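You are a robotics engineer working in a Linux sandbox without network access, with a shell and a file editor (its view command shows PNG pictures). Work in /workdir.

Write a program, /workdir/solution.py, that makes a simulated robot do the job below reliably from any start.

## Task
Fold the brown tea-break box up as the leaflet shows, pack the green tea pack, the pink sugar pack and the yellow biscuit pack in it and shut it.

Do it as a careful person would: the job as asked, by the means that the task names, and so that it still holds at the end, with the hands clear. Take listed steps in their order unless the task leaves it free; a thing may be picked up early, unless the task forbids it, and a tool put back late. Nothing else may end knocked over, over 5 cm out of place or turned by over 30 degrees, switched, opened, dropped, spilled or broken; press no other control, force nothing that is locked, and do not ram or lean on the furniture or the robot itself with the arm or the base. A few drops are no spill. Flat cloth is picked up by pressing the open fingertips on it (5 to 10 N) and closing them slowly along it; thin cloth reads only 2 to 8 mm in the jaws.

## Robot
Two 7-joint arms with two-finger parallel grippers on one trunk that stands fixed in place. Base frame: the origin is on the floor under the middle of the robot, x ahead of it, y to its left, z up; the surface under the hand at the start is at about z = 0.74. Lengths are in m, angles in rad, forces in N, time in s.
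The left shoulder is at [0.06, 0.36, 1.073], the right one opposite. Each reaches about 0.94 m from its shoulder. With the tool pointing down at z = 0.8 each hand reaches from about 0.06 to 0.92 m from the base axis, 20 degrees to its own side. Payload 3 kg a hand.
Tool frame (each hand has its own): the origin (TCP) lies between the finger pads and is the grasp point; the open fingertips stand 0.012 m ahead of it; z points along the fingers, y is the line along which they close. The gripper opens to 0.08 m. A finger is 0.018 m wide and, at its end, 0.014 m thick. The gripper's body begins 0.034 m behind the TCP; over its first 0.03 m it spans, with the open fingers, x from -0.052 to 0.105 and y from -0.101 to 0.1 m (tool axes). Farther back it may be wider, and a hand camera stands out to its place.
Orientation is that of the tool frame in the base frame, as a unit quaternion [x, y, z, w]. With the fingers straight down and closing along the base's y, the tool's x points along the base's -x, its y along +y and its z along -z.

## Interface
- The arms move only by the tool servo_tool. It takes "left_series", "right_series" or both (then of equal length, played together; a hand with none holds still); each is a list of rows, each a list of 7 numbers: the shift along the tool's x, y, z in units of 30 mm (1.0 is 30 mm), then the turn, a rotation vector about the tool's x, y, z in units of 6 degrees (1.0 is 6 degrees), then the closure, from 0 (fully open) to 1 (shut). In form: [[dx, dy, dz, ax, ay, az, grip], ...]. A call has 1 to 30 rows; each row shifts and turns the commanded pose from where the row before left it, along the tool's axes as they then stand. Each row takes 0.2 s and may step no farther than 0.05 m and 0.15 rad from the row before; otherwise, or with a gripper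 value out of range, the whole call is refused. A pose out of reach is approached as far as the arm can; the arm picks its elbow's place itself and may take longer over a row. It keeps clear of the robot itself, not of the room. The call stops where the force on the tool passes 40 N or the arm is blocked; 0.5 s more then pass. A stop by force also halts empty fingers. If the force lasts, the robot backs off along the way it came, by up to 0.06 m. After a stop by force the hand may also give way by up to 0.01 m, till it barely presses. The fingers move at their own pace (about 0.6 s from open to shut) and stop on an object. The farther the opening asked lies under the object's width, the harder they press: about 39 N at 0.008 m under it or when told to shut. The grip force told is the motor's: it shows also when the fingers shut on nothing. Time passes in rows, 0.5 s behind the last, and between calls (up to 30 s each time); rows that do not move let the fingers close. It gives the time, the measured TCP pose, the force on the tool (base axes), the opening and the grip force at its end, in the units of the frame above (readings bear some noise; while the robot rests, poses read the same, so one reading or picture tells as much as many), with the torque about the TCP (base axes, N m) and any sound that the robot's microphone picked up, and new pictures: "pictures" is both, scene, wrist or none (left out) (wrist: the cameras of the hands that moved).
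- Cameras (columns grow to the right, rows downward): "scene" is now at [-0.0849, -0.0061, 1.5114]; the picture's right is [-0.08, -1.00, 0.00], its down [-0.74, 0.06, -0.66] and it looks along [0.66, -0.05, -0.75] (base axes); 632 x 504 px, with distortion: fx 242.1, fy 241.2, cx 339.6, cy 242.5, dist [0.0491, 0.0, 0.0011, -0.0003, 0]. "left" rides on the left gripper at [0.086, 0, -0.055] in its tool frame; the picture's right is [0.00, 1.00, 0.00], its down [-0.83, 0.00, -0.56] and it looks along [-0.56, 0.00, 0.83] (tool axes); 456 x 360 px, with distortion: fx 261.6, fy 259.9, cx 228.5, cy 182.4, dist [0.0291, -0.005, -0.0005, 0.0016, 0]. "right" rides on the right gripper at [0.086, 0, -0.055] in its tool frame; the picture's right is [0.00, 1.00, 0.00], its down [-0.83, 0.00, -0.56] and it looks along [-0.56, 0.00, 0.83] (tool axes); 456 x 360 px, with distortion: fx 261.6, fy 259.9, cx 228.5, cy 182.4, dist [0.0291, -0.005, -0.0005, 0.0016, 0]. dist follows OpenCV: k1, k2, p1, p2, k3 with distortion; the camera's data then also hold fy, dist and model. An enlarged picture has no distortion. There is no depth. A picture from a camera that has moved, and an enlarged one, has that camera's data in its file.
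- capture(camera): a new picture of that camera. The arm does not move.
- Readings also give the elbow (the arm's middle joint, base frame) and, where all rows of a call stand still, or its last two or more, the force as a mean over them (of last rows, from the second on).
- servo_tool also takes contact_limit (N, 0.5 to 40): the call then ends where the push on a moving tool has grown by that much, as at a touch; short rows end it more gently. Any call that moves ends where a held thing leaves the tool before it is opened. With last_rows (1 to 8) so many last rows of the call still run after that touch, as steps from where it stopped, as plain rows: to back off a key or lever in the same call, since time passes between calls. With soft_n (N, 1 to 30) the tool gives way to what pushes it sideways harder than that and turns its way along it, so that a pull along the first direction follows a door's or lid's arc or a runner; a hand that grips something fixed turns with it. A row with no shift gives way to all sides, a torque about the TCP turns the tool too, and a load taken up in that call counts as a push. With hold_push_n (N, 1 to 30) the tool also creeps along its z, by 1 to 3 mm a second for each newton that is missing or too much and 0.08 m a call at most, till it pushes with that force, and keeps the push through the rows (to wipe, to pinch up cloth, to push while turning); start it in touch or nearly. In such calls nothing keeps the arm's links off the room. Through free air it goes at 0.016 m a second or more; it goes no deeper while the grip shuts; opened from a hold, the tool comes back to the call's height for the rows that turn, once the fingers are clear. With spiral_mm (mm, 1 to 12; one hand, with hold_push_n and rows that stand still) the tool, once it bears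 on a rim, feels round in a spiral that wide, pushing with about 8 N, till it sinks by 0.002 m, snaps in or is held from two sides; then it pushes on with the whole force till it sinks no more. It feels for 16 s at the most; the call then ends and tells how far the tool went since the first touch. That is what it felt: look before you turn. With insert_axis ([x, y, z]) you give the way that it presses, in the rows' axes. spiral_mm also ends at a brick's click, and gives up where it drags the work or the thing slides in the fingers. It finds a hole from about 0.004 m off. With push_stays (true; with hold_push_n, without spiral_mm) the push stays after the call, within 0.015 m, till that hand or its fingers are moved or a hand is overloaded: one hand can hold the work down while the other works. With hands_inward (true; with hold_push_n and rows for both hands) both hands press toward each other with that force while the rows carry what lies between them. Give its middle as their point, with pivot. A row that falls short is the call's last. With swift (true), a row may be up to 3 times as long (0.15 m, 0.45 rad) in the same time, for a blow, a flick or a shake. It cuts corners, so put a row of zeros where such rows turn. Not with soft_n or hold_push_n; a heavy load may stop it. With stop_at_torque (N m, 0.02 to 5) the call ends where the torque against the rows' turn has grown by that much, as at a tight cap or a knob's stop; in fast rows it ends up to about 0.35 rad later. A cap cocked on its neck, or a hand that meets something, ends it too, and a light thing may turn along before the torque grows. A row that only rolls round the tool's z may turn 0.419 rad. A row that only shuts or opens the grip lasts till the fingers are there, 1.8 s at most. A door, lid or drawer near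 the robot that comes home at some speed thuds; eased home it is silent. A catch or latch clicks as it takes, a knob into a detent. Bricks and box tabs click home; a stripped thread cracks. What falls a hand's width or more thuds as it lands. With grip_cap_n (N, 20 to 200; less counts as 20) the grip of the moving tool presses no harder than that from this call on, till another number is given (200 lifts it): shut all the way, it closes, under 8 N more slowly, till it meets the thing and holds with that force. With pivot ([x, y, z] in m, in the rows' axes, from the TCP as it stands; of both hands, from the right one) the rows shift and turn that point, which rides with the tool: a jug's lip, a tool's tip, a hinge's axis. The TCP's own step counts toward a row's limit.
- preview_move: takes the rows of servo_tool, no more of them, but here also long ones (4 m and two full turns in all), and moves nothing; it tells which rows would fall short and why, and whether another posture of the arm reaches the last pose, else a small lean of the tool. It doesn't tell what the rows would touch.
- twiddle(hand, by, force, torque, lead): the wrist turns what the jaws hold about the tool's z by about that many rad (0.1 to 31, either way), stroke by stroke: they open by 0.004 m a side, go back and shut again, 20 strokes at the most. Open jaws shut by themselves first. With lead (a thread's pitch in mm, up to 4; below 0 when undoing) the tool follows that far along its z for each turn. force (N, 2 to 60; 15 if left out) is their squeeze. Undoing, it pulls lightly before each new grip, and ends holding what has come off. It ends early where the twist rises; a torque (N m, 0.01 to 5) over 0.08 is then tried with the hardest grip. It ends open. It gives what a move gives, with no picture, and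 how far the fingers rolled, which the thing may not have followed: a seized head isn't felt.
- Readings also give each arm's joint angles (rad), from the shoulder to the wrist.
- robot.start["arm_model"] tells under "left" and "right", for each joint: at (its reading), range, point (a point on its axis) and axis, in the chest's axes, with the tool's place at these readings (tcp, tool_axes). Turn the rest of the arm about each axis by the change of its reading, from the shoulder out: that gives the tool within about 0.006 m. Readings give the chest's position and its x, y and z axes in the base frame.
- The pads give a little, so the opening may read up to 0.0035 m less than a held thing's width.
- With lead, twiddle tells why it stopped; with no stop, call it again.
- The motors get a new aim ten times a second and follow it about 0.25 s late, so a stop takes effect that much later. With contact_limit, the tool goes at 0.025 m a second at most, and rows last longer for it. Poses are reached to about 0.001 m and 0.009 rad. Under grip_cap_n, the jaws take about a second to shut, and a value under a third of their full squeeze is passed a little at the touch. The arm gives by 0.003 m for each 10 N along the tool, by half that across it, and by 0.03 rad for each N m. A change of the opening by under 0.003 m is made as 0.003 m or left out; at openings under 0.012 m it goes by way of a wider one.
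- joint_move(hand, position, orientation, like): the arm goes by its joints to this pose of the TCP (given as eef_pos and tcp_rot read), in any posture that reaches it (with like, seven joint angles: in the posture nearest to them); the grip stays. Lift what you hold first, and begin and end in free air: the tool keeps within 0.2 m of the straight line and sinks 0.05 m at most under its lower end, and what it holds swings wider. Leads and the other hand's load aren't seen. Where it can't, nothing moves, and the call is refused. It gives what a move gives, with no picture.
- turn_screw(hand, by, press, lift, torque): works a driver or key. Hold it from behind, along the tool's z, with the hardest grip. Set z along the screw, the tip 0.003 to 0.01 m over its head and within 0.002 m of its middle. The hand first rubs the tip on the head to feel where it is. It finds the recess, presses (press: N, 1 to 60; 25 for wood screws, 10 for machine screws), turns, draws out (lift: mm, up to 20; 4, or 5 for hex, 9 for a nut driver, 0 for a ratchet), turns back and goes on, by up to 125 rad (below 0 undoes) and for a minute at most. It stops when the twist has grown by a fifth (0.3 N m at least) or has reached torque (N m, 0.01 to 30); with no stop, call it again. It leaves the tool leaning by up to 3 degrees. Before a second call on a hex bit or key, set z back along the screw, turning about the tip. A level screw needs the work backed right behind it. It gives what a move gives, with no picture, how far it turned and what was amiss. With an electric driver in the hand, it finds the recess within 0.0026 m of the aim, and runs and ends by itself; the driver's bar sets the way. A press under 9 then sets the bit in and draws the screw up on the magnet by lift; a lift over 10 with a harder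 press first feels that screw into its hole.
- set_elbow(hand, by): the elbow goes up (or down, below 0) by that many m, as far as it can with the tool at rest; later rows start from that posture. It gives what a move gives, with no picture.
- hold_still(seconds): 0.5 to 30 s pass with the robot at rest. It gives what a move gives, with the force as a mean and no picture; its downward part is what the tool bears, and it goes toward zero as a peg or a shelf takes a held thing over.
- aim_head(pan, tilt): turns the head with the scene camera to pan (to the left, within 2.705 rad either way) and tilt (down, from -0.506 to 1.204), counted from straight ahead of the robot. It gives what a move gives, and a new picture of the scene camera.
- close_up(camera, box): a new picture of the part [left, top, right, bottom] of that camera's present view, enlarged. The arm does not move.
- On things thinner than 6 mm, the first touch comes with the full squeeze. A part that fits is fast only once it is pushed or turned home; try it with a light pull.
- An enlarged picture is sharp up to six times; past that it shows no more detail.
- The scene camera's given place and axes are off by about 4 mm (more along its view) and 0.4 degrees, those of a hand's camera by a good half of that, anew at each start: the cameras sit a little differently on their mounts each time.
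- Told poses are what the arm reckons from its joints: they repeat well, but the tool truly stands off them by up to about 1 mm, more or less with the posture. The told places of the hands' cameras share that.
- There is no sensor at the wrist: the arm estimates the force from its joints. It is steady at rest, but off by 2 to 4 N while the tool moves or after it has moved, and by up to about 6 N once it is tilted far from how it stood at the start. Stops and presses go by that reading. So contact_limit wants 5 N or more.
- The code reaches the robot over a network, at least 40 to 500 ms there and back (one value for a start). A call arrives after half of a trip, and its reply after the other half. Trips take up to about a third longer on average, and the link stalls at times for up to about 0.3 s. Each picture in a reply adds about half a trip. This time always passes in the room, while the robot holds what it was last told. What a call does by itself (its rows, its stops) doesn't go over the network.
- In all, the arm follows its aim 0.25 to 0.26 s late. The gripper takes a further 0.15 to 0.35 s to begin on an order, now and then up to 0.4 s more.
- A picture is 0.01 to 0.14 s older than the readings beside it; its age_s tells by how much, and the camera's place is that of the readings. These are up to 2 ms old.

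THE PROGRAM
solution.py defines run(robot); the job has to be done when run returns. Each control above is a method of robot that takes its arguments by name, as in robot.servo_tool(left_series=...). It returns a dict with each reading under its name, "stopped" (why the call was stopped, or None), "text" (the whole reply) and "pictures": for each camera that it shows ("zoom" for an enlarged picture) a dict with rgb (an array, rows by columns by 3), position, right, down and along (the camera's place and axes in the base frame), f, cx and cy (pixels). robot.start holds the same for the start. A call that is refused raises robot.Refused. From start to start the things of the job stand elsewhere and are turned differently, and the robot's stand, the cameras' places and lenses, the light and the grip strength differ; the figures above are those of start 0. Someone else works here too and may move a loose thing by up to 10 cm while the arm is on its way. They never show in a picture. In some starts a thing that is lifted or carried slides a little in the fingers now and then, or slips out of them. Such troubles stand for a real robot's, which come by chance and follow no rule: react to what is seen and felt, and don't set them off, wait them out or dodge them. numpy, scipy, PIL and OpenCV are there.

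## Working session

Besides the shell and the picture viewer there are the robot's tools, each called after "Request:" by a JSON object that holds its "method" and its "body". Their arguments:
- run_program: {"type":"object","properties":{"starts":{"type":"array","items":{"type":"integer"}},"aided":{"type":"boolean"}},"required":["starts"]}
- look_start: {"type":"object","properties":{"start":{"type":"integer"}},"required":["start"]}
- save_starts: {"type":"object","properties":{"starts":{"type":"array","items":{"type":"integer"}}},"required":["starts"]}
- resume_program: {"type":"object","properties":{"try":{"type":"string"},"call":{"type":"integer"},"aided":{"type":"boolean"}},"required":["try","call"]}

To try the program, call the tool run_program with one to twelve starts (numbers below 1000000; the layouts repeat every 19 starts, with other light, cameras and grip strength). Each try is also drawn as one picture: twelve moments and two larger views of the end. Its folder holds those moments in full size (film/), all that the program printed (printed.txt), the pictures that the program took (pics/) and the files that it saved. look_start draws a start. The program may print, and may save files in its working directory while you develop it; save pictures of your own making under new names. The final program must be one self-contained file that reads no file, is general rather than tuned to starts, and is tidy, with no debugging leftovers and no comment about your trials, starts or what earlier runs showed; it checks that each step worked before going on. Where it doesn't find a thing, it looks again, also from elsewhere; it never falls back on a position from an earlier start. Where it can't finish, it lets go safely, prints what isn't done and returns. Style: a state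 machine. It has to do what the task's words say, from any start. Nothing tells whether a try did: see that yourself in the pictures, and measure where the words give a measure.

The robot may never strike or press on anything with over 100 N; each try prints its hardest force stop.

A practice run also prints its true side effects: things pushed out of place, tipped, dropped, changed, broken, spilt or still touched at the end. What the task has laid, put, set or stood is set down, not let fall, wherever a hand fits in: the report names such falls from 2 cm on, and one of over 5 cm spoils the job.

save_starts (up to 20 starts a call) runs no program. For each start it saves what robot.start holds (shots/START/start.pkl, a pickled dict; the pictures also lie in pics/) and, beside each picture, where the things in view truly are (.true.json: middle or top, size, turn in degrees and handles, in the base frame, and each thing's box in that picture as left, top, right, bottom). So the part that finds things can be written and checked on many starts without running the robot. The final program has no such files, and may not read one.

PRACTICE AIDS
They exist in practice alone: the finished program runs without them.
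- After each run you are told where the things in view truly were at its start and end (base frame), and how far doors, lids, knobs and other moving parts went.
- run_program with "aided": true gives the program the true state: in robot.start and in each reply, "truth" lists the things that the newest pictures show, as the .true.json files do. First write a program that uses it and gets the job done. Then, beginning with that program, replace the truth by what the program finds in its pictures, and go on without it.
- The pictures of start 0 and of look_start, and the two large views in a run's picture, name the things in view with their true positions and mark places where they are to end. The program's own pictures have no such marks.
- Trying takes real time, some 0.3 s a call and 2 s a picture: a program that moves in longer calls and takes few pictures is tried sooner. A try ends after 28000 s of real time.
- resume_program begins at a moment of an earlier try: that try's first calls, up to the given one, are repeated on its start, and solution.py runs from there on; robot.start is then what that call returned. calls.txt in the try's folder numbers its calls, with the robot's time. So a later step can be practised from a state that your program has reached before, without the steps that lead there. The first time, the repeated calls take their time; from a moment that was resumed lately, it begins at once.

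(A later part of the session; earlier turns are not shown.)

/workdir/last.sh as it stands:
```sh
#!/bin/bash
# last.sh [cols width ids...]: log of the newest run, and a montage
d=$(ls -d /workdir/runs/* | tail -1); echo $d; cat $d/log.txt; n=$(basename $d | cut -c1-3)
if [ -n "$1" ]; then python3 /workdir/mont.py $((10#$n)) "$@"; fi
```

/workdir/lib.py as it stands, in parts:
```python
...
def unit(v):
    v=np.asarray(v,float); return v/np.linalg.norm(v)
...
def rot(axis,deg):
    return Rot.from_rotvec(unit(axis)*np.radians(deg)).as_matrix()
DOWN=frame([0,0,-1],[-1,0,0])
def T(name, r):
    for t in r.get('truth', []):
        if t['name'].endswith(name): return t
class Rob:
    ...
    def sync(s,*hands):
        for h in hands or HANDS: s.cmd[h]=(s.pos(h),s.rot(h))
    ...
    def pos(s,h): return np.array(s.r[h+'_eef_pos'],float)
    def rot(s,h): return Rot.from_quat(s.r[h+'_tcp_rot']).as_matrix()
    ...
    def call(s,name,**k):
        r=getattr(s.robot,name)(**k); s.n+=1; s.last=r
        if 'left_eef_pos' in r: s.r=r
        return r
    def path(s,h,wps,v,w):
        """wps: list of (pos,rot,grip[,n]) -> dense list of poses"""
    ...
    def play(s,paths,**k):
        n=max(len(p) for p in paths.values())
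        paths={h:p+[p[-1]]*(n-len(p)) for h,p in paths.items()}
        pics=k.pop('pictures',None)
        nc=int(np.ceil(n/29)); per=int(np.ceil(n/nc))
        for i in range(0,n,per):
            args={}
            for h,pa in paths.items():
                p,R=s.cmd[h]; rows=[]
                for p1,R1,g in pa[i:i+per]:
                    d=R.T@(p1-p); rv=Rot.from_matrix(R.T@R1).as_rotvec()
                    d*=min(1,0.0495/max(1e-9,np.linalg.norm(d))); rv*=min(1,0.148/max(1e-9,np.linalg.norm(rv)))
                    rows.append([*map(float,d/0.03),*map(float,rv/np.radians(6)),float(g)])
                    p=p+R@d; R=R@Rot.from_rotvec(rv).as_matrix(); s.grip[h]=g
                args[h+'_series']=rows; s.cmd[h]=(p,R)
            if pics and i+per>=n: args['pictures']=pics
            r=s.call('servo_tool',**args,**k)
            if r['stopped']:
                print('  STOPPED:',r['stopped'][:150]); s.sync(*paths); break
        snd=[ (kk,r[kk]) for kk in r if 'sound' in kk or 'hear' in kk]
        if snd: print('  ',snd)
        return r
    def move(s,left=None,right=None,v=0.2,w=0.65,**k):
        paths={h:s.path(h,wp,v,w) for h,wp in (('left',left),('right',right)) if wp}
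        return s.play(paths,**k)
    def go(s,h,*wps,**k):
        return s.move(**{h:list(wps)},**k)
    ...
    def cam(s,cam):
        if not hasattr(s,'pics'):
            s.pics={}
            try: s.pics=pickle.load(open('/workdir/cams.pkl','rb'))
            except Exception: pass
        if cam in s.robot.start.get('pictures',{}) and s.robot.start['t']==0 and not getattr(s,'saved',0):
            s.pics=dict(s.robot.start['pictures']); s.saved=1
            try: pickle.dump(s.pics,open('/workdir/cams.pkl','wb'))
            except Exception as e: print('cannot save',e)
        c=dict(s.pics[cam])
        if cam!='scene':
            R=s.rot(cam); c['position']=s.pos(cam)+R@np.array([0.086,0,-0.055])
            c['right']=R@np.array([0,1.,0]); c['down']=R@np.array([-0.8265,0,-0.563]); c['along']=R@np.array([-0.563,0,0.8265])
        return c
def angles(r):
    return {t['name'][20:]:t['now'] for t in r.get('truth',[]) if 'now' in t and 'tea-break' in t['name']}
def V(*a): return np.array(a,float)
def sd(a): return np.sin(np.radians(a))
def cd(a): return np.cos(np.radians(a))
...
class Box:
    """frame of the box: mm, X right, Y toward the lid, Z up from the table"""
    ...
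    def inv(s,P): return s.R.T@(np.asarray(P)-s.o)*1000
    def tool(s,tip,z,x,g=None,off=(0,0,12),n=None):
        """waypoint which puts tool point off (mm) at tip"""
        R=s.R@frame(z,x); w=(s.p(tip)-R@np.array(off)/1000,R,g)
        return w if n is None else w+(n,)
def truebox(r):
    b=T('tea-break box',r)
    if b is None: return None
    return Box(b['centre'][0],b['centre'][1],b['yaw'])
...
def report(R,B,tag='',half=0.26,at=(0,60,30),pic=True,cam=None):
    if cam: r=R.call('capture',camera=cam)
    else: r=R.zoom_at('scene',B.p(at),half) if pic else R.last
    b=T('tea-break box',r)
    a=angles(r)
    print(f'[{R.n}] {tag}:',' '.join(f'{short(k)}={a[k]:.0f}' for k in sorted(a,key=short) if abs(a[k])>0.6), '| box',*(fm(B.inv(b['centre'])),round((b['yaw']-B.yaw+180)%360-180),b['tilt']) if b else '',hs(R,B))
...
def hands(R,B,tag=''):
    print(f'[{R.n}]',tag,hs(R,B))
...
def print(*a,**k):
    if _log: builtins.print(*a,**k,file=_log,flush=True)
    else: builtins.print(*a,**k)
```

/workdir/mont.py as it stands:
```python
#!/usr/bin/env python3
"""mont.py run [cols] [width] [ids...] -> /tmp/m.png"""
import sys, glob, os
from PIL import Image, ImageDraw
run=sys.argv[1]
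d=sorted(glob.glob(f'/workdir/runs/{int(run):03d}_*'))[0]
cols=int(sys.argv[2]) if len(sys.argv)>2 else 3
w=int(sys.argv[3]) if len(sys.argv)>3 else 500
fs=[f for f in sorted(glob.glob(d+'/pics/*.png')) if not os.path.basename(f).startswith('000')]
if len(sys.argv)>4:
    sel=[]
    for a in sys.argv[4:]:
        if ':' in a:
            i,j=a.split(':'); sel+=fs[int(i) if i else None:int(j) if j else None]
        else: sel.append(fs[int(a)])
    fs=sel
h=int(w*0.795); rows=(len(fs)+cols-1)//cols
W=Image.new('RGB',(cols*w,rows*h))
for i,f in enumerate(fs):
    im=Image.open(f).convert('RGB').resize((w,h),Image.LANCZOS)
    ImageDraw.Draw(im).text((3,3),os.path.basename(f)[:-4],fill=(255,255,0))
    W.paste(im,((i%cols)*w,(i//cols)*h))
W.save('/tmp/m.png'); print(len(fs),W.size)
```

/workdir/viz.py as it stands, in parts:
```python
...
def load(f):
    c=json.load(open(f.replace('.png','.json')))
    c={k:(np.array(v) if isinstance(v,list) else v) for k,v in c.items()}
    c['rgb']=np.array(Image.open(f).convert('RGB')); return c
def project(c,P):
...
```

```bash
cd /workdir; cat > solution.py <<'EOF'
import sys; sys.path.insert(0,'/workdir')
from lib import *
def run(robot):
    R=Rob(robot); R.cam('scene')
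    B=Box(0.456,0.022,-88.3)
    zl,xl=V(0,0,-1),V(-1,0,0)
    R.move(left=[B.tool((0,100,60),zl,xl,0),B.tool((0,100,10),zl,xl,0)])
    R.go('left',B.tool((0,100,0),zl,xl,0),v=0.01); hands(R,B)
    R.go('left',B.tool((0,80,0),zl,xl,0),v=0.03); report(R,B,'drag 20',cam='right')
    R.go('left',B.tool((0,80,0),zl,rot([0,0,1],15)@xl,0),w=0.3); report(R,B,'turn 15',cam='right')
    R.go('left',B.tool((0,70,0),zl,xl,0),w=0.3); report(R,B,'back, drag 30',cam='right')
    R.go('left',B.tool((0,70,30),zl,xl,0)); 
    B=truebox(R.last)
    zl,xl=V(0.36,0,-1),V(-1,0,0)
    def F(y,z,t):
        # upper corner of the fingertip at y,z ; t tilt from vertical
        return B.tool((60,y,z),V(0,sd(t),-cd(t)),V(0,cd(t),sd(t)),1,off=(8,0,11))
    R.move(left=[B.tool((-70,22,60),zl,xl,1),B.tool((-70,22,10),zl,xl,1)], right=[F(-140,80,60),F(-135,-6,60)])
    R.go('left',B.tool((-68,22,1),zl,xl,1),v=0.01); hands(R,B)
    def arc(a,r=50):
        return F(-59-r*cd(a)-1.5*sd(a), 1.5+r*sd(a)-1.5*cd(a), np.interp(a,[0,90,170],[60,60,20]))
    R.go('right',F(-108,-6,60),*[arc(b) for b in range(0,46,5)],v=0.03)
    def rep(tag): report(R,B,tag,cam='left')
    rep('45')
    if angles(R.last)['front wall']<20: return
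    for a in (60,90,120,150,170):
        R.go('right',*[arc(b) for b in range(45,a+1,5)],v=0.05)
        rep(f'{a}')
        R.go('right',*[arc(b) for b in range(a,-1,-10)],v=0.1)
        rep(f'released')
        R.go('right',*[arc(b) for b in range(10,45,10)],v=0.1)
    R.call('hold_still',seconds=10)
    rep('later')
EOF
```

```text
(no output)
```

Request:
{"method": "run_program", "body": {"starts": [1], "aided": true}}

```text
start 1: the program ran to its end; ended at 21 s after 13 calls; force stops 0; side effects: tea mailer is still touched; picture: runs/010_start1/film.png
truly, at the start (base frame, m): brown tea-break box middle [0.456, 0.022, 0.741], turned -88.0 degrees; green tea pack middle [0.764, 0.262, 0.749], turned 165.0 degrees; brown tea-break box inside top [0.46, 0.022, 0.743], turned -88.0 degrees; pink sugar pack middle [0.527, -0.311, 0.748], turned -104.0 degrees; yellow biscuit pack middle [0.62, -0.225, 0.749], turned 92.0 degrees; brown tea-break box right lid wing middle [0.639, -0.088, 0.741], turned to 0.0 degrees (shut 90.0, open 0.0); brown tea-break box right inner wall middle [0.462, -0.182, 0.741], turned to 0.0 degrees (shut 90.0, open 0.0); brown tea-break box right back ear middle [0.549, -0.102, 0.741], turned to 0.0 degrees (shut 90.0, open 0.0); brown tea-break box left back ear middle [0.541, 0.15, 0.741], turned to 0.0 degrees (shut 90.0, open 0.0); brown tea-break box right wall top middle [0.461, -0.148, 0.741], turned to 0.0 degrees (shut 90.0, open 0.0); brown tea-break box left lid wing middle [0.633, 0.142, 0.741], turned to 0.0 degrees (shut 90.0, open 0.0); brown tea-break box left outer wall middle [0.452, 0.157, 0.741], turned to -0.0 degrees (shut 90.0, open 0.0); brown tea-break box left wall top middle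 [0.451, 0.191, 0.741], turned to 0.0 degrees (shut 90.0, open 0.0); brown tea-break box back wall middle [0.547, 0.024, 0.741], turned to -0.0 degrees (shut 90.0, open 0.0); brown tea-break box right outer wall middle [0.46, -0.113, 0.741], turned to -0.0 degrees (shut 90.0, open 0.0); brown tea-break box left inner wall middle [0.45, 0.226, 0.741], turned to 0.0 degrees (shut 90.0, open 0.0)
truly, at the end (base frame, m): brown tea-break box middle [0.445, 0.022, 0.741], turned -88.0 degrees; green tea pack middle [0.764, 0.262, 0.749], turned 165.0 degrees; brown tea-break box inside top [0.449, 0.022, 0.743], turned -88.0 degrees; pink sugar pack middle [0.527, -0.311, 0.748], turned -104.0 degrees; yellow biscuit pack middle [0.62, -0.225, 0.749], turned 92.0 degrees; brown tea-break box left outer wall middle [0.441, 0.157, 0.741], turned to 0.0 degrees (shut 90.0, open 0.0); brown tea-break box left back ear middle [0.53, 0.151, 0.742], turned to 0.1 degrees (shut 90.0, open 0.0); brown tea-break box left wall top middle [0.44, 0.192, 0.742], turned to 0.0 degrees (shut 90.0, open 0.0); brown tea-break box back wall middle [0.536, 0.025, 0.741], turned to 0.0 degrees (shut 90.0, open 0.0); brown tea-break box right front ear middle [0.36, -0.107, 0.742], turned to 0.0 degrees (shut 90.0, open 0.0); brown tea-break box left front ear middle [0.352, 0.146, 0.742], turned to 0.0 degrees (shut 90.0, open 0.0); brown tea-break box front wall middle [0.355, 0.019, 0.742], turned to 0.0 degrees (shut 90.0, open 0.0); brown tea-break box left inner wall middle [0.439, 0.226, 0.742], turned to -0.0 degrees (shut 90.0, open 0.0); brown tea-break box right outer wall middle [0.449, -0.113, 0.742], turned to -0.0 degrees (shut 90.0, open 0.0); brown tea-break box right wall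 top middle [0.45, -0.148, 0.742], turned to 0.0 degrees (shut 90.0, open 0.0); brown tea-break box left lid wing middle [0.621, 0.143, 0.742], turned to 0.1 degrees (shut 90.0, open 0.0)
truly, parts that move: brown tea-break box right lid wing turns from 90 (shut) to 0 (open) degrees: 0 at the start, 0 to 0.1 on the way, 0.1 at the end; brown tea-break box right inner wall turns from 90 (shut) to 0 (open) degrees: 0 at the start, 0 to 0 on the way, 0 at the end; brown tea-break box right back ear turns from 90 (shut) to 0 (open) degrees: 0 at the start, 0 to 0 on the way, 0 at the end; brown tea-break box left back ear turns from 90 (shut) to 0 (open) degrees: 0 at the start, 0 to 0.1 on the way, 0.1 at the end; brown tea-break box right wall top turns from 90 (shut) to 0 (open) degrees: 0 at the start, 0 to 0 on the way, 0 at the end; brown tea-break box left lid wing turns from 90 (shut) to 0 (open) degrees: 0 at the start, 0 to 0.1 on the way, 0.1 at the end; brown tea-break box left outer wall turns from 90 (shut) to 0 (open) degrees: -0 at the start, -0 to -0 on the way, 0 at the end; brown tea-break box left wall top turns from 90 (shut) to 0 (open) degrees: 0 at the start, 0 to 0 on the way, 0 at the end
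```

```bash
cd /workdir; ./last.sh
```

```text
/workdir/runs/010_start1
[2]  | l(-0.3,100.1,2.9) F(-1,-3,8) g79.9 | r(305.8,164.4,237.0) F(0,-1,-0) g79.9
[4] drag 20:  | box (1,-7,1) 0 0 | l(-0.3,80.8,3.2) F(-2,2,6) g79.6 | r(305.8,164.5,236.8) F(0,-1,-0) g79.9
[6] turn 15:  | box (3,-7,1) 1 0 | l(0.5,80.0,3.1) F(-1,-2,7) g79.9 | r(305.7,164.4,236.9) F(0,-1,-0) g79.9
[8] back, drag 30:  | box (-0,-11,1) 0 0 | l(0.7,70.0,3.2) F(-2,0,8) g79.6 | r(305.7,164.4,236.9) F(0,-1,-0) g79.9
[11]  | l(-69.0,22.2,6.0) F(-3,-6,16) | r(91.6,-99.0,96.2) F(1,-2,1)
[13] 45:  | box (1,-0,1) 0 0 | l(-69.0,22.3,6.0) F(-3,-6,16) | r(84.2,-78.3,94.6) F(1,-0,0)
```

```bash
cd /workdir; cat > solution.py <<'EOF'
import sys; sys.path.insert(0,'/workdir')
from lib import *
def run(robot):
    R=Rob(robot); R.cam('scene')
    print(robot.start.keys(), robot.start['t'])
    B=Box(0.445,0.022,-88.3)
    zl,xl=V(0.36,0,-1),V(-1,0,0)
    def F(y,z,t):
        return B.tool((60,y,z),V(0,sd(t),-cd(t)),V(0,cd(t),sd(t)),1,off=(8,0,11))
    R.move(left=[B.tool((-70,22,60),zl,xl,1),B.tool((-70,22,10),zl,xl,1)], right=[F(-140,80,35),F(-140,-12,35)])
    R.go('left',B.tool((-68,22,1),zl,xl,1),v=0.01); hands(R,B)
    def arc(a,r=50):
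        return F(-59-r*cd(a)-1.5*sd(a), 1.5+r*sd(a)-1.5*cd(a), np.interp(a,[0,90,170],[35,35,10]))
    R.go('right',F(-111,-12,35),*[arc(b) for b in range(0,46,5)],v=0.03)
    def rep(tag): report(R,B,tag,cam='left')
    rep('45')
    if angles(R.last)['front wall']<20: return
    for a in (60,90,120,150,170):
        R.go('right',*[arc(b) for b in range(45,a+1,5)],v=0.05)
        rep(f'{a}')
        R.go('right',*[arc(b) for b in range(a,-1,-10)],v=0.1)
        rep(f'released')
        R.go('right',*[arc(b) for b in range(10,45,10)],v=0.1)
    R.call('hold_still',seconds=10)
    rep('later')
EOF
```

```text
(no output)
```

Request:
{"method": "resume_program", "body": {"try": "010_start1", "call": 9, "aided": true}}

```text
start 1: the program ran to its end; ended at 66 s after 31 calls; force stops 0; side effects: tea mailer is still touched; picture: runs/011_start1/film.png
truly, at the start (base frame, m): brown tea-break box middle [0.456, 0.022, 0.741], turned -88.0 degrees; green tea pack middle [0.764, 0.262, 0.749], turned 165.0 degrees; brown tea-break box inside top [0.46, 0.022, 0.743], turned -88.0 degrees; pink sugar pack middle [0.527, -0.311, 0.748], turned -104.0 degrees; yellow biscuit pack middle [0.62, -0.225, 0.749], turned 92.0 degrees; brown tea-break box right lid wing middle [0.639, -0.088, 0.741], turned to 0.0 degrees (shut 90.0, open 0.0); brown tea-break box right inner wall middle [0.462, -0.182, 0.741], turned to 0.0 degrees (shut 90.0, open 0.0); brown tea-break box right back ear middle [0.549, -0.102, 0.741], turned to 0.0 degrees (shut 90.0, open 0.0); brown tea-break box left back ear middle [0.541, 0.15, 0.741], turned to 0.0 degrees (shut 90.0, open 0.0); brown tea-break box right wall top middle [0.461, -0.148, 0.741], turned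 to 0.0 degrees (shut 90.0, open 0.0); brown tea-break box left lid wing middle [0.633, 0.142, 0.741], turned to 0.0 degrees (shut 90.0, open 0.0); brown tea-break box left outer wall middle [0.452, 0.157, 0.741], turned to -0.0 degrees (shut 90.0, open 0.0); brown tea-break box left wall top middle [0.451, 0.191, 0.741], turned to 0.0 degrees (shut 90.0, open 0.0); brown tea-break box back wall middle [0.547, 0.024, 0.741], turned to -0.0 degrees (shut 90.0, open 0.0); brown tea-break box right outer wall middle [0.46, -0.113, 0.741], turned to -0.0 degrees (shut 90.0, open 0.0); brown tea-break box left inner wall middle [0.45, 0.226, 0.741], turned to 0.0 degrees (shut 90.0, open 0.0)
truly, at the end (base frame, m): brown tea-break box middle [0.46, 0.019, 0.741], turned -80.0 degrees; green tea pack middle [0.764, 0.262, 0.749], turned 165.0 degrees; brown tea-break box inside top [0.464, 0.02, 0.743], turned -80.0 degrees; pink sugar pack middle [0.527, -0.311, 0.748], turned -104.0 degrees; yellow biscuit pack middle [0.62, -0.225, 0.749], turned 92.0 degrees; brown tea-break box left outer wall middle [0.438, 0.152, 0.742], turned to 0.3 degrees (shut 90.0, open 0.0); brown tea-break box left back ear middle [0.527, 0.159, 0.742], turned to 1.3 degrees (shut 90.0, open 0.0); brown tea-break box left wall top middle [0.432, 0.187, 0.742], turned to -0.0 degrees (shut 90.0, open 0.0); brown tea-break box back wall middle [0.55, 0.034, 0.741], turned to -0.0 degrees (shut 90.0, open 0.0); brown tea-break box front wall middle [0.373, 0.004, 0.751], turned to 16.9 degrees (shut 90.0, open 0.0); brown tea-break box left front ear middle [0.353, 0.129, 0.75], turned to 0.0 degrees (shut 90.0, open 0.0); brown tea-break box left inner wall middle [0.426, 0.221, 0.742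], turned to -0.0 degrees (shut 90.0, open 0.0); brown tea-break box right front ear middle [0.395, -0.12, 0.75], turned to 0.0 degrees (shut 90.0, open 0.0); brown tea-break box lid middle [0.637, 0.049, 0.741], turned to -0.0 degrees (shut 90.0, open 0.0); brown tea-break box right outer wall middle [0.483, -0.114, 0.742], turned to 0.0 degrees (shut 90.0, open 0.0); brown tea-break box right back ear middle [0.569, -0.09, 0.742], turned to 0.3 degrees (shut 90.0, open 0.0)
truly, parts that move: brown tea-break box right lid wing turns from 90 (shut) to 0 (open) degrees: 0 at the start, 0 to 0.1 on the way, 0.1 at the end; brown tea-break box right inner wall turns from 90 (shut) to 0 (open) degrees: 0 at the start, 0 to 0 on the way, 0 at the end; brown tea-break box right back ear turns from 90 (shut) to 0 (open) degrees: 0 at the start, 0 to 0.3 on the way, 0.3 at the end; brown tea-break box left back ear turns from 90 (shut) to 0 (open) degrees: 0 at the start, 0 to 2.2 on the way, 1.3 at the end; brown tea-break box right wall top turns from 90 (shut) to 0 (open) degrees: 0 at the start, 0 to 0 on the way, 0 at the end; brown tea-break box left lid wing turns from 90 (shut) to 0 (open) degrees: 0 at the start, 0 to 1.8 on the way, 1.3 at the end; brown tea-break box left outer wall turns from 90 (shut) to 0 (open) degrees: -0 at the start, -0 to 2.9 on the way, 0.3 at the end; brown tea-break box left wall top turns from 90 (shut) to 0 (open) degrees: 0 at the start, 0 to 0 on the way, -0 at the end
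```

```bash
cd /workdir; ./last.sh
```

```text
/workdir/runs/011_start1
dict_keys(['stopped', 'text', 't', 'left_eef_pos', 'left_tcp_rot', 'left_wrist_force', 'left_wrist_torque', 'left_finger_gap', 'left_grip_force', 'left_joint angles', 'left_elbow', 'right_eef_pos', 'right_tcp_rot', 'right_wrist_force', 'right_wrist_torque', 'right_finger_gap', 'right_grip_force', 'right_joint angles', 'right_elbow', "left joints allow a turn about the tool's z of", 'chest position', 'chest axes', 'head pan, tilt', 'truth', 'pictures', 'arm_model']) 10.9
[2]  | l(-68.8,23.0,6.0) F(-1,-6,13) | r(60.1,-146.5,-17.5) F(2,-2,1)
[4] 45: B=2 F=29 lBe=2 lLw=2 lO=3 | box (2,11,7) 5 3 | l(-67.3,26.5,8.0) F(3,1,16) | r(60.6,-102.3,30.0) F(3,-5,-2)
[6] 60: B=1 F=43 lBe=1 lLw=1 lO=2 | box (2,12,4) 6 2 | l(-67.7,26.7,7.1) F(3,2,14) | r(59.8,-91.9,38.7) F(2,-5,-3)
[8] released: F=18 lBe=1 lLw=1 lO=1 | box (2,10,1) 5 0 | l(-68.2,25.8,6.0) F(2,1,12) | r(59.7,-115.6,-5.1) F(0,-1,1)
[11] 90: F=17 lBe=1 lLw=1 | box (2,15,1) 8 0 | l(-68.3,26.1,6.0) F(2,1,11) | r(60.1,-87.7,41.3) F(0,-1,1)
[13] released: F=17 lBe=1 lLw=1 | box (2,14,1) 8 0 | l(-68.3,25.8,6.0) F(2,1,11) | r(60.1,-136.1,-10.3) F(1,-1,1)
[16] 120: F=17 lBe=1 lLw=1 | box (2,14,1) 8 0 | l(-68.3,25.7,6.0) F(2,0,12) | r(59.7,-90.9,40.7) F(2,-1,0)
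[18] released: F=17 lBe=1 lLw=1 | box (2,14,1) 8 0 | l(-68.5,24.9,5.8) F(2,-1,12) | r(59.6,-132.3,35.7) F(0,-1,1)
  STOPPED: stopped in row 19 (left hand): the arm was blocked (hand on something outside); the commanded pose is now the measured one
[21] 150: F=17 lBe=1 lLw=1 | box (2,14,1) 8 0 | l(-68.9,24.9,6.3) F(1,-2,0) | r(60.2,-65.2,91.6) F(1,-2,0)
  STOPPED: stopped in row 1 (left hand): the arm was blocked (hand on something outside); the commanded pose is now the measured one
[23] released: F=17 lBe=1 lLw=1 | box (2,15,1) 8 0 | l(-68.7,24.8,6.3) F(1,-2,-1) | r(60.0,-65.7,91.5) F(0,-1,1)
[26] 170: F=17 lBe=1 lLw=1 | box (3,15,1) 8 0 | l(-68.9,25.5,6.1) F(0,-3,-0) | r(60.0,-84.0,42.3) F(2,-1,2)
[28] released: F=17 lBe=1 lLw=1 | box (3,15,1) 8 0 | l(-68.6,24.8,6.0) F(0,-3,-0) | r(60.6,-110.9,60.3) F(0,-1,0)
[31] later: F=17 lBe=1 lLw=1 | box (3,15,1) 8 0 | l(-68.6,24.8,6.0) F(1,-2,-0) | r(59.7,-106.9,94.0) F(1,-1,0)
```

```bash
cd /workdir
cat > model.py <<'EOF'
"""kinematics + rough clearance model (development only)"""
import numpy as np, pickle
from scipy.spatial.transform import Rotation as Rot
from lib import V, rot, frame, unit, sd, cd, Box, DOWN
_st=pickle.load(open('/workdir/shots/0/start.pkl','rb')); AM=_st['arm_model']; CH=np.array([0,0,1.073])
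def rodr(a,t):
    K=np.array([[0,-a[2],a[1]],[a[2],0,-a[0]],[-a[1],a[0],0]]); return np.eye(3)+np.sin(t)*K+(1-np.cos(t))*K@K
class Arm:
    def __init__(s,h):
        m=AM[h]; s.h=h; s.q0=np.array(m['at']); s.lim=np.array(m['range']); s.P=np.array(m['point'])+CH; s.A=np.array([unit(a) for a in m['axis']])
        s.tcp=np.array(m['tcp'])+CH; s.R0=Rot.from_matrix(np.array(m['tool_axes']).T).as_matrix()
    def fk(s,q):
        R=np.eye(3); t=np.zeros(3); P=[];A=[]
        for i in range(7):
            P.append(R@s.P[i]+t); A.append(R@s.A[i])
            Ri=rodr(s.A[i],q[i]-s.q0[i]); t=t+R@(s.P[i]-Ri@s.P[i]); R=R@Ri
        return R@s.tcp+t, R@s.R0, np.array(P), np.array(A)
    def ik(s,p,R,q,it=60,null=0.05):
        q=q.copy(); mid=s.lim.mean(1); half=(s.lim[:,1]-s.lim[:,0])/2
        for k in range(it):
            p0,R0,P,A=s.fk(q); e=np.r_[p-p0,0.3*Rot.from_matrix(R@R0.T).as_rotvec()]
            J=np.vstack([np.cross(A,p0-P).T,0.3*A.T]); err=np.linalg.norm(e)
            if err<2e-4 and k>3: break
            Ji=J.T@np.linalg.inv(J@J.T+1e-4*np.eye(6))
            u=(q-mid)/half; g=-null*(u**7*4+0.3*(q-s.q0)/half)
            dq=Ji@e+(np.eye(7)-Ji@J)@g*(k<it-8); dq*=min(1,0.3/max(1e-9,abs(dq).max()))
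            q=np.clip(q+dq,s.lim[:,0]+0.02,s.lim[:,1]-0.02)
        return q,err
    def margin(s,q): return np.minimum(q-s.lim[:,0],s.lim[:,1]-q)
    def spheres(s,q):
        p,R,P,A=s.fk(q); out=[]
        def cap(a,b,r,n): out.extend([(*(a+(b-a)*t),r) for t in np.linspace(0,1,n)])
        z=R[:,2]
        cap(p-z*0.135,p-z*0.235,0.047,4)
        cap(P[5]-A[5]*0.03,P[5]+A[5]*0.03,0.055,3); cap(P[5],p-z*0.207,0.05,3)
        sg=SIDE[s.h]
        cap(P[5]+A[5]*0.06*sg,P[5]+A[5]*0.085*sg,0.045,2)
        cap(P[5]+A[5]*0.085*sg,P[5]+A[5]*0.06*sg-A[4]*FORE[s.h]*0.16,0.035,5)
        cap(P[5]-A[4]*FORE[s.h]*0.19,P[5]-A[4]*FORE[s.h]*0.36,0.06,4)
        cap(P[3]-A[3]*0.05,P[3]+A[3]*0.05,0.065,3); cap(P[1],P[2],0.065,6)
        return np.array(out)
ARMS={h:Arm(h) for h in ('left','right')}
FORE={h:np.sign(a.A[4]@(a.P[5]-a.P[3])) for h,a in ARMS.items()}
SIDE={'left':1,'right':1}
def _box(x0,x1,y0,y1,z0,z1,st=5):
    ax=[np.linspace(a,b,max(2,int(abs(b-a)/st)+1)) for a,b in ((x0,x1),(y0,y1),(z0,z1))]
    G=np.stack(np.meshgrid(*ax,indexing='ij'),-1); m=np.ones(G.shape[:3],bool); m[1:-1,1:-1,1:-1]=False
    return G[m]
def _body():
    b=_box(-1,1,-101,101,-34,-104,6); b=np.vstack([b,_box(-1,1,-101,101,-34,-36,6)*[0.5,1,1]])
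    b[:,0]*=np.interp(-b[:,2],[34,104],[17,32])
    c=_box(-12,12,-13,13,-14,14); c=c@rot([0,1,0],-34).T+[93,0,-62]
    st=np.vstack([_box(-5,5,-5,5,-5,5,10)+V(25,0,-85)+(V(85,0,-62)-V(25,0,-85))*t for t in np.linspace(0,1,10)])
    return {'body':b,'cw':_box(-52,-30,-12,12,-36,-85),'cam':np.vstack([c,st])}
BODY=_body()
def hand_parts(gap):
    t=_box(-9,9,0,14,-7,12,3); f=_box(-10.5,10.5,0,1,-7,-34,3)
    f[:,1]=np.where(f[:,1]>0.5,np.interp(-f[:,2],[7,28],[14,26]),np.interp(-f[:,2],[7,28],[8,18]))
    def two(a): a=a+[0,gap/2,0]; return np.vstack([a,a*[1,-1,1]])
    return dict(BODY,tip=two(t),flare=two(f))
# ---- box panels: name -> (parent, hinge point, axis, polygon)
def _mir(p): return [(-x,y) for x,y in p]
EAR=[(100,61),(150,61),(153,65),(153,103),(130,117),(100,118.5)]
WING=[(92,124),(103,127),(115,135),(130,151),(145.5,171),(145.5,208),(92,227)]
PAN={'base':(None,None,None,[(-103.3,-59),(103.3,-59),(103.3,59),(-103.3,59)]),
 'F':('base',(0,-59),(-1,0),[(-100,-59),(-100,-120.5),(100,-120.5),(100,-59)]),
 'B':('base',(0,59),(1,0),[(-100,59),(100,59),(100,120.5),(-100,120.5)]),
 'L':('B',(0,122),(1,0),[(-92,122),(92,122),(92,236.5),(-92,236.5)]),
 'Tuck':('L',(0,236.5),(1,0),[(-88,236.5),(88,236.5),(88,275),(75,292.6),(-75,292.6),(-88,275)])}
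for k,sg in (('r',1),('l',-1)):
    m=(lambda p:p) if sg>0 else _mir
    PAN[k+'O']=('base',(sg*103.3,0),(0,-sg),m([(103.3,-59.5),(166.3,-59.5),(166.3,59.5),(103.3,59.5)]))
    PAN[k+'T']=(k+'O',(sg*166.3,0),(0,-sg),m([(166.3,-55.5),(173.1,-55.5),(173.1,55.5),(166.3,55.5)]))
    PAN[k+'I']=(k+'T',(sg*173.1,0),(0,-sg),m([(173.1,-55.5),(232.5,-52.5),(232.5,52.5),(173.1,55.5)]))
    PAN[k+'Be']=('B',(sg*100,0),(0,-sg),m(EAR)); PAN[k+'Fe']=('F',(sg*100,0),(0,-sg),m([(x,-y) for x,y in EAR]))
    PAN[k+'Lw']=('L',(sg*92,0),(0,-sg),m(WING))
def panel_frames(ang):
    Fr={}
    for n,(par,pt,ax,poly) in PAN.items():
        if par is None: Fr[n]=(np.eye(3),np.zeros(3)); continue
        R,t=Fr[par]; Ri=rot([*ax,0],ang.get(n,0)); P=V(*pt,1.5); Fr[n]=(R@Ri,t+R@(P-Ri@P))
    return Fr
def poly_dist(Q,poly):
    poly=np.array(poly,float); a=poly; b=np.roll(poly,-1,0); e=b-a
    d=Q[:,None,:2]-a; t=np.clip((d*e).sum(-1)/(e*e).sum(-1),0,1); dist=np.linalg.norm(d-t[...,None]*e,axis=-1).min(1)
    cr=e[:,0]*d[...,1]-e[:,1]*d[...,0]; inside=(cr>=0).all(1)|(cr<=0).all(1)
    return np.hypot(np.where(inside,0,dist),Q[:,2]-1.5)-1.5
class World:
    def __init__(s,B,q=None):
        s.B=B; s.q=q or {h:a.q0.copy() for h,a in ARMS.items()}; s.gap={'left':0,'right':0}; s.err={}
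    def set(s,h,wp,steps=6):
        a=ARMS[h]; p0,R0,_,_=a.fk(s.q[h]); rv=Rot.from_matrix(R0.T@wp[1]).as_rotvec()
        n=max(1,int(np.linalg.norm(rv)/0.25),int(np.linalg.norm(wp[0]-p0)/0.06))
        for i in range(1,n+1):
            s.q[h],s.err[h]=a.ik(p0+(wp[0]-p0)*i/n,R0@Rot.from_rotvec(rv*i/n).as_matrix(),s.q[h],it=25)
        if wp[2] is not None: s.gap[h]=80*(1-wp[2])
    def cloud(s,h):
        p,R,_,_=ARMS[h].fk(s.q[h]); out={}
        for k,P in hand_parts(s.gap[h]).items(): out[k]=np.c_[((p+P@R.T/1000)-s.B.o)@s.B.R*1000,np.zeros(len(P))]
        S=ARMS[h].spheres(s.q[h]); out['arm']=np.c_[(S[:,:3]-s.B.o)@s.B.R*1000,S[:,3]*1000]
        return out
    def check(s,ang,hands=('left','right'),lim=12):
        from scipy.spatial import cKDTree
        Fr=panel_frames(ang); C={h:s.cloud(h) for h in hands}; res={}
        for h in hands:
            for k,P in C[h].items():
                if k!='tip': res[f'{h[0]}.{k}-table']=(P[:,2]-P[:,3]).min()
                for n,(R,t) in Fr.items(): res[f'{h[0]}.{k}-{n}']=(poly_dist((P[:,:3]-t)@R,PAN[n][3])-P[:,3]).min()
        out={k:v for k,v in res.items() if v<(lim if '.tip' not in k else 3)}
        if len(hands)==2:
            best=(1e9,'')
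            for k,P in C['left'].items():
                for j,Q in C['right'].items():
                    if k=='arm' or j=='arm': d=(np.linalg.norm(P[:,None,:3]-Q[None,:,:3],axis=-1)-P[:,None,3]-Q[None,:,3]).min()
                    else: d=cKDTree(P[:,:3]).query(Q[:,:3])[0].min()
                    best=min(best,(d,f'LR.{k}-{j}'))
            out[best[1]]=best[0]
        for h in hands:
            m=ARMS[h].margin(s.q[h]); 
            if m.min()<0.25: out[f'{h[0]}.j{m.argmin()+1}']=np.degrees(m.min())
            if s.err.get(h,0)>1e-3: out[f'{h[0]}.IKERR']=s.err[h]*1000
        return out
    def draw(s,ang,hands=('left','right'),sc=1.0,size=420):
        import cv2
        Fr=panel_frames(ang); ims=[]
        for ex,ey,c in (((1,0,0),(0,1,0),(0,40,0)),((1,0,0),(0,0,1),(0,0,150)),((0,1,0),(0,0,1),(0,40,150))):
            im=np.full((size,size,3),255,np.uint8); M=np.array([ex,np.negative(ey)],float)*sc*size/520
            f=lambda P:((P-c)@M.T+size/2).round().astype(np.int32)
            for h in hands:
                col=(220,60,60) if h=='right' else (60,60,220)
                for k,P in s.cloud(h).items():
                    for (u,v),r in zip(f(P[:,:3]),P[:,3]): cv2.circle(im,(int(u),int(v)),int(r*sc*size/520),col if k!='arm' else tuple(int(160+x/3) for x in col),1 if r else -1)
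            for n,(R,t) in Fr.items():
                P=np.c_[np.array(PAN[n][3]),np.full(len(PAN[n][3]),1.5)]@R.T+t; cv2.polylines(im,[f(P)],True,(120,70,0),1,cv2.LINE_AA)
            ims.append(im)
        return np.hstack(ims)
def show(d): return ' '.join(f'{k}={v:.0f}' for k,v in d.items())
EOF
cat > /tmp/a.py <<'EOF'
import sys; sys.path.insert(0,'/workdir')
from model import *
from viz import *
ims=[]
for st in (0,11):
    s=pickle.load(open(f'/workdir/shots/{st}/start.pkl','rb')); c=s['pictures']['scene']; im=c['rgb'].copy()
    for h in ARMS:
        q=np.array(s[h+'_joint angles']); p,R,P,A=ARMS[h].fk(q); print(p-s[h+'_eef_pos'])
        for S in ARMS[h].spheres(q):
            u,v=project(c,S[:3]); z=(S[:3]-c['position'])@c['along']
            if z>0.1: cv2.circle(im,(int(u),int(v)),int(c['f']*S[3]/z),(255,0,0),1)
    ims.append(im[:330])
Image.fromarray(np.hstack(ims)).save('/tmp/m.png')
EOF
python3 /tmp/a.py
```

```text
[ 0. -0.  0.]
[-0. -0. -0.]
[-0. -0.  0.]
[-0. -0. -0.]
```

View /tmp/m.png

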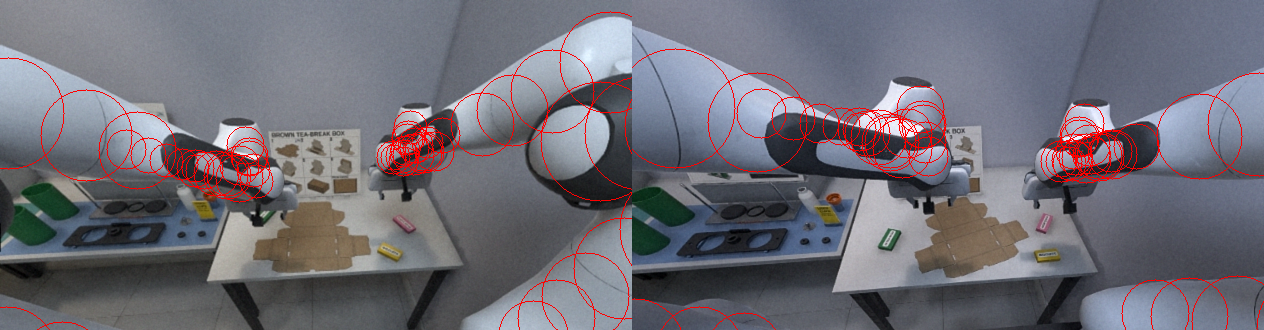

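```bash
cd /workdir; sed -i "s/SIDE={'left':1,'right':1}/SIDE={'left':-1,'right':-1}/" model.py; cat > /tmp/a.py <<'EOF'
import sys; sys.path.insert(0,'/workdir')
from model import *
from PIL import Image
B=Box(0.456,0.022,-88.3); W=World(B)
W.set('left',B.tool((-25,25,3),V(0,-sd(15),-cd(15)),V(0,1,0),0))
def F(a,r,t):
    z=V(0,sd(t),-cd(t))
    return B.tool((25,-59-r*cd(a)-1.5*sd(a), 1.5+r*sd(a)-1.5*cd(a)),z,V(1,0,0),1,off=(0,-14,12))
ims=[]
for a,r,t in [(0,62,0),(20,62,0),(40,60,15),(60,52,30),(90,50,35),(120,50,35),(150,50,25)]:
    W.set('right',F(a,r,t)); print(a,show(W.check({'F':a})), W.q['right'].round(2))
    if a in (40,120): ims.append(W.draw({'F':a}))
print(W.q['left'].round(2))
Image.fromarray(np.vstack(ims)).save('/tmp/m.png')
EOF
python3 /tmp/a.py
```

```text
0 l.tip-base=-1 r.tip-F=0 LR.arm-arm=14 [ 0.6  0.5  0.2  2.5 -0.5  0.2 -0.3]
20 l.tip-base=-1 r.tip-F=0 LR.arm-arm=8 [ 0.5  0.4  0.3  2.5 -0.5  0.2 -0.3]
40 l.tip-base=-1 r.tip-F=-0 LR.arm-arm=25 [ 1.1  0.3 -0.2  2.5 -1.   0.1  0.2]
60 l.tip-base=-1 r.tip-F=-0 r.flare-F=8 LR.arm-arm=-7 [ 1.4  0.4 -0.5  2.5 -1.6  0.2  0.9]
90 l.tip-base=-1 r.tip-F=-0 r.flare-F=12 LR.arm-arm=-13 [ 1.4  0.4 -0.5  2.4 -1.7  0.3  1. ]
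120 l.tip-base=-1 r.tip-F=0 LR.arm-arm=-34 [ 1.3  0.5 -0.5  2.4 -1.8  0.2  1. ]
150 l.tip-base=-1 r.tip-F=0 LR.arm-arm=-15 [ 1.2  0.5 -0.5  2.3 -1.4  0.1  0.6]
[ 0.2  0.6  0.4  2.1 -0.1  0.7 -2.5]
```

View /tmp/m.png

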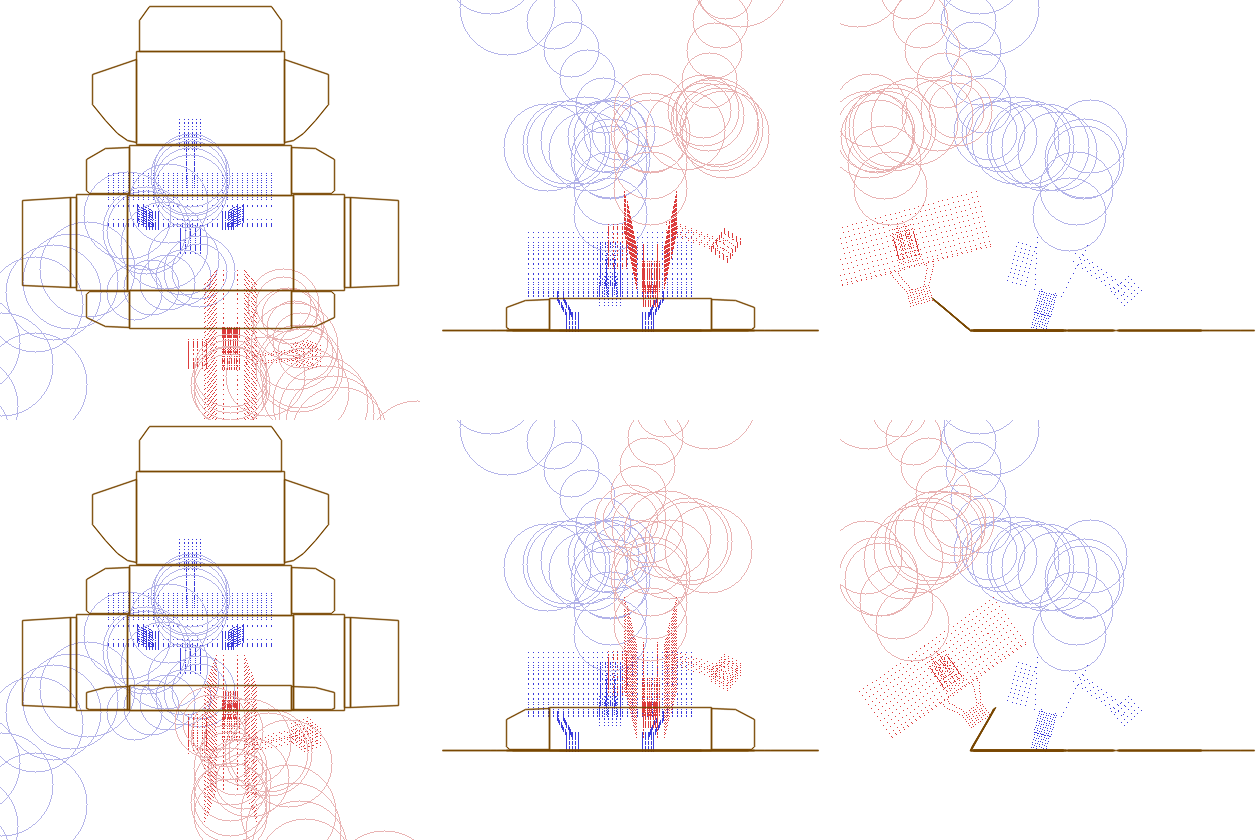

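```bash
cd /workdir; cat > /tmp/a.py <<'EOF'
import sys; sys.path.insert(0,'/workdir')
from model import *
from PIL import Image
B=Box(0.456,0.022,-88.3); W=World(B)
W.set('left',B.tool((-45,15,3),V(sd(15),0,-cd(15)),V(0,1,0),1,off=(0,14,12)))
print(W.cloud('left')['tip'][:,2].min())
def F(a,r,t):
    z=V(-sd(25),0,-cd(25))
    return B.tool((45,-59-r*cd(a)-1.5*sd(a), 1.5+r*sd(a)-1.5*cd(a)),z,V(1,0,0),1,off=(8,-14,11))
ims=[]
for a,r,t in [(0,62,0),(20,62,0),(40,60,15),(60,56,30),(90,52,35),(120,50,35),(150,50,25)]:
    W.set('right',F(a,r,t)); print(a,show(W.check({'F':a})), W.q['right'].round(2))
    if a in (120,): ims.append(W.draw({'F':a}))
print(W.q['left'].round(2))
Image.fromarray(np.vstack(ims)).save('/tmp/m.png')
EOF
python3 /tmp/a.py
```

```text
-4.243446148858632
0 l.tip-base=-1 l.flare-base=11 r.tip-F=-1 LR.body-body=37 r.j6=8 [-0.2  0.9  1.   2.6  0.9 -0.4 -1.9]
20 l.tip-base=-1 l.flare-base=11 r.tip-F=-1 LR.body-body=32 r.j6=13 [-0.2  0.7  1.1  2.6  0.9 -0.3 -1.9]
40 l.tip-base=-1 l.flare-base=11 r.tip-F=-1 r.flare-F=12 LR.body-body=23 [-0.1  0.6  1.   2.6  0.9 -0.2 -1.8]
60 l.tip-base=-1 l.flare-base=11 r.tip-F=-1 r.flare-F=8 LR.body-body=22 [-0.1  0.5  1.   2.6  0.9 -0.1 -1.8]
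90 l.tip-base=-1 l.flare-base=11 r.tip-F=-0 r.flare-F=4 LR.body-body=23 [-0.1  0.5  0.9  2.6  0.9 -0.  -1.8]
120 l.cw-F=-1 l.tip-base=-1 l.flare-base=11 r.tip-F=-1 r.flare-F=8 LR.body-body=21 [-0.   0.5  0.8  2.5  0.8 -0.  -1.8]
150 l.body-F=4 l.body-lFe=5 l.tip-base=-1 l.flare-base=11 l.flare-F=9 l.flare-lFe=12 r.tip-F=-1 LR.body-cw=8 [ 0.   0.6  0.7  2.4  0.8 -0.  -1.8]
[-0.   0.6  0.5  2.4 -0.3  0.1 -2.5]
```

```bash
cd /workdir; python3 - <<'EOF'
s=open('lib.py').read()
s=s.replace("""            if r['stopped']:
""","""            for h in paths:
                e=np.linalg.norm(s.pos(h)-s.cmd[h][0]); a=Rot.from_matrix(s.rot(h).T@s.cmd[h][1]).magnitude()
                extra=[(kk,r[kk]) for kk in r if 'short' in kk or 'reach' in kk or 'note' in kk or 'limit' in kk]
                if (e>0.013 or a>0.1) and not r['stopped']:
                    print(f'  OFF {h} {e*1000:.0f}mm {np.degrees(a):.0f}deg', np.round(r[h+'_joint angles'],2).tolist(), r['text'].split('head pan')[-1][20:], [kk for kk in r if kk not in s.robot.start]); s.sync(h)
                elif extra: print('  ',extra)
            if r['stopped']:
""")
open('lib.py','w').write(s)
EOF
cat > solution.py <<'EOF'
import sys; sys.path.insert(0,'/workdir')
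from lib import *
def run(robot):
    R=Rob(robot); R.cam('scene')
    B=Box(0.456,0.022,-88.3)
    R.move(right=[B.tool((200,-50,250),(0,0,-1),(0.5,-1,0),1)])
    for name,z,x,g,off,dz in [('open25',(0,0,-1),(-1,0,0),0,(0,0,12),-4.5),('closed20',(0,0,-1),(-1,0,0),1,(0,0,12),-3),('tilt25',(sd(25),0,-cd(25)),(-1,0,0),1,(8,0,11),-2)]:
        P=lambda y,h,gg=g: B.tool((0,y,h),z,x,gg,off=off)
        R.go('left',P(60,30),P(60,8)); R.go('left',P(60,dz),v=0.01)
        R.go('left',P(45,dz),v=0.02); report(R,B,name+' -15',cam='right')
        R.go('left',P(60,dz),v=0.1); R.go('left',P(60,30)); report(R,B,name+' fast back',cam='right')
    B=truebox(R.last); B=Box(B.o[0],B.o[1],B.yaw)
    L=lambda h: B.tool((-45,25,h),V(sd(15),0,-cd(15)),V(0,1,0),1,off=(0,-14,12))
    def E(y,zz): return B.tool((45,y,zz),V(-sd(20),0,-cd(20)),V(1,0,0),1,off=(8,-14,11))
    def F(a,r=52): return E(-59-r*cd(a)-1.5*sd(a), 1.5+r*sd(a)-1.5*cd(a))
    R.move(left=[L(40),L(8)],right=[E(-128,60),E(-128,6)])
    R.move(left=[L(-4)],right=[E(-128,0)],v=0.01); hands(R,B)
    R.go('right',E(-117.5,0),E(-117.5,0)+(2,),v=0.02); hands(R,B,'preload')
    R.go('right',F(10,58.5),F(20,58.5),v=0.02); hands(R,B,'20')
    R.go('right',F(30,58),F(40,57),F(50,55),v=0.02)
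    def rep(tag): report(R,B,tag,cam='right')
    rep('50')
    if angles(R.last).get('front wall',0)<20: return
    for a in (70,90,115,135):
        R.go('right',*[F(b) for b in range(55,a+1,5)],v=0.05)
        rep(f'{a}')
        R.go('right',*[F(b) for b in range(a,max(a-60,20),-10)],v=0.1)
        rep(f'released')
    R.call('hold_still',seconds=15)
    rep('later')
EOF
```

```text
(no output)
```

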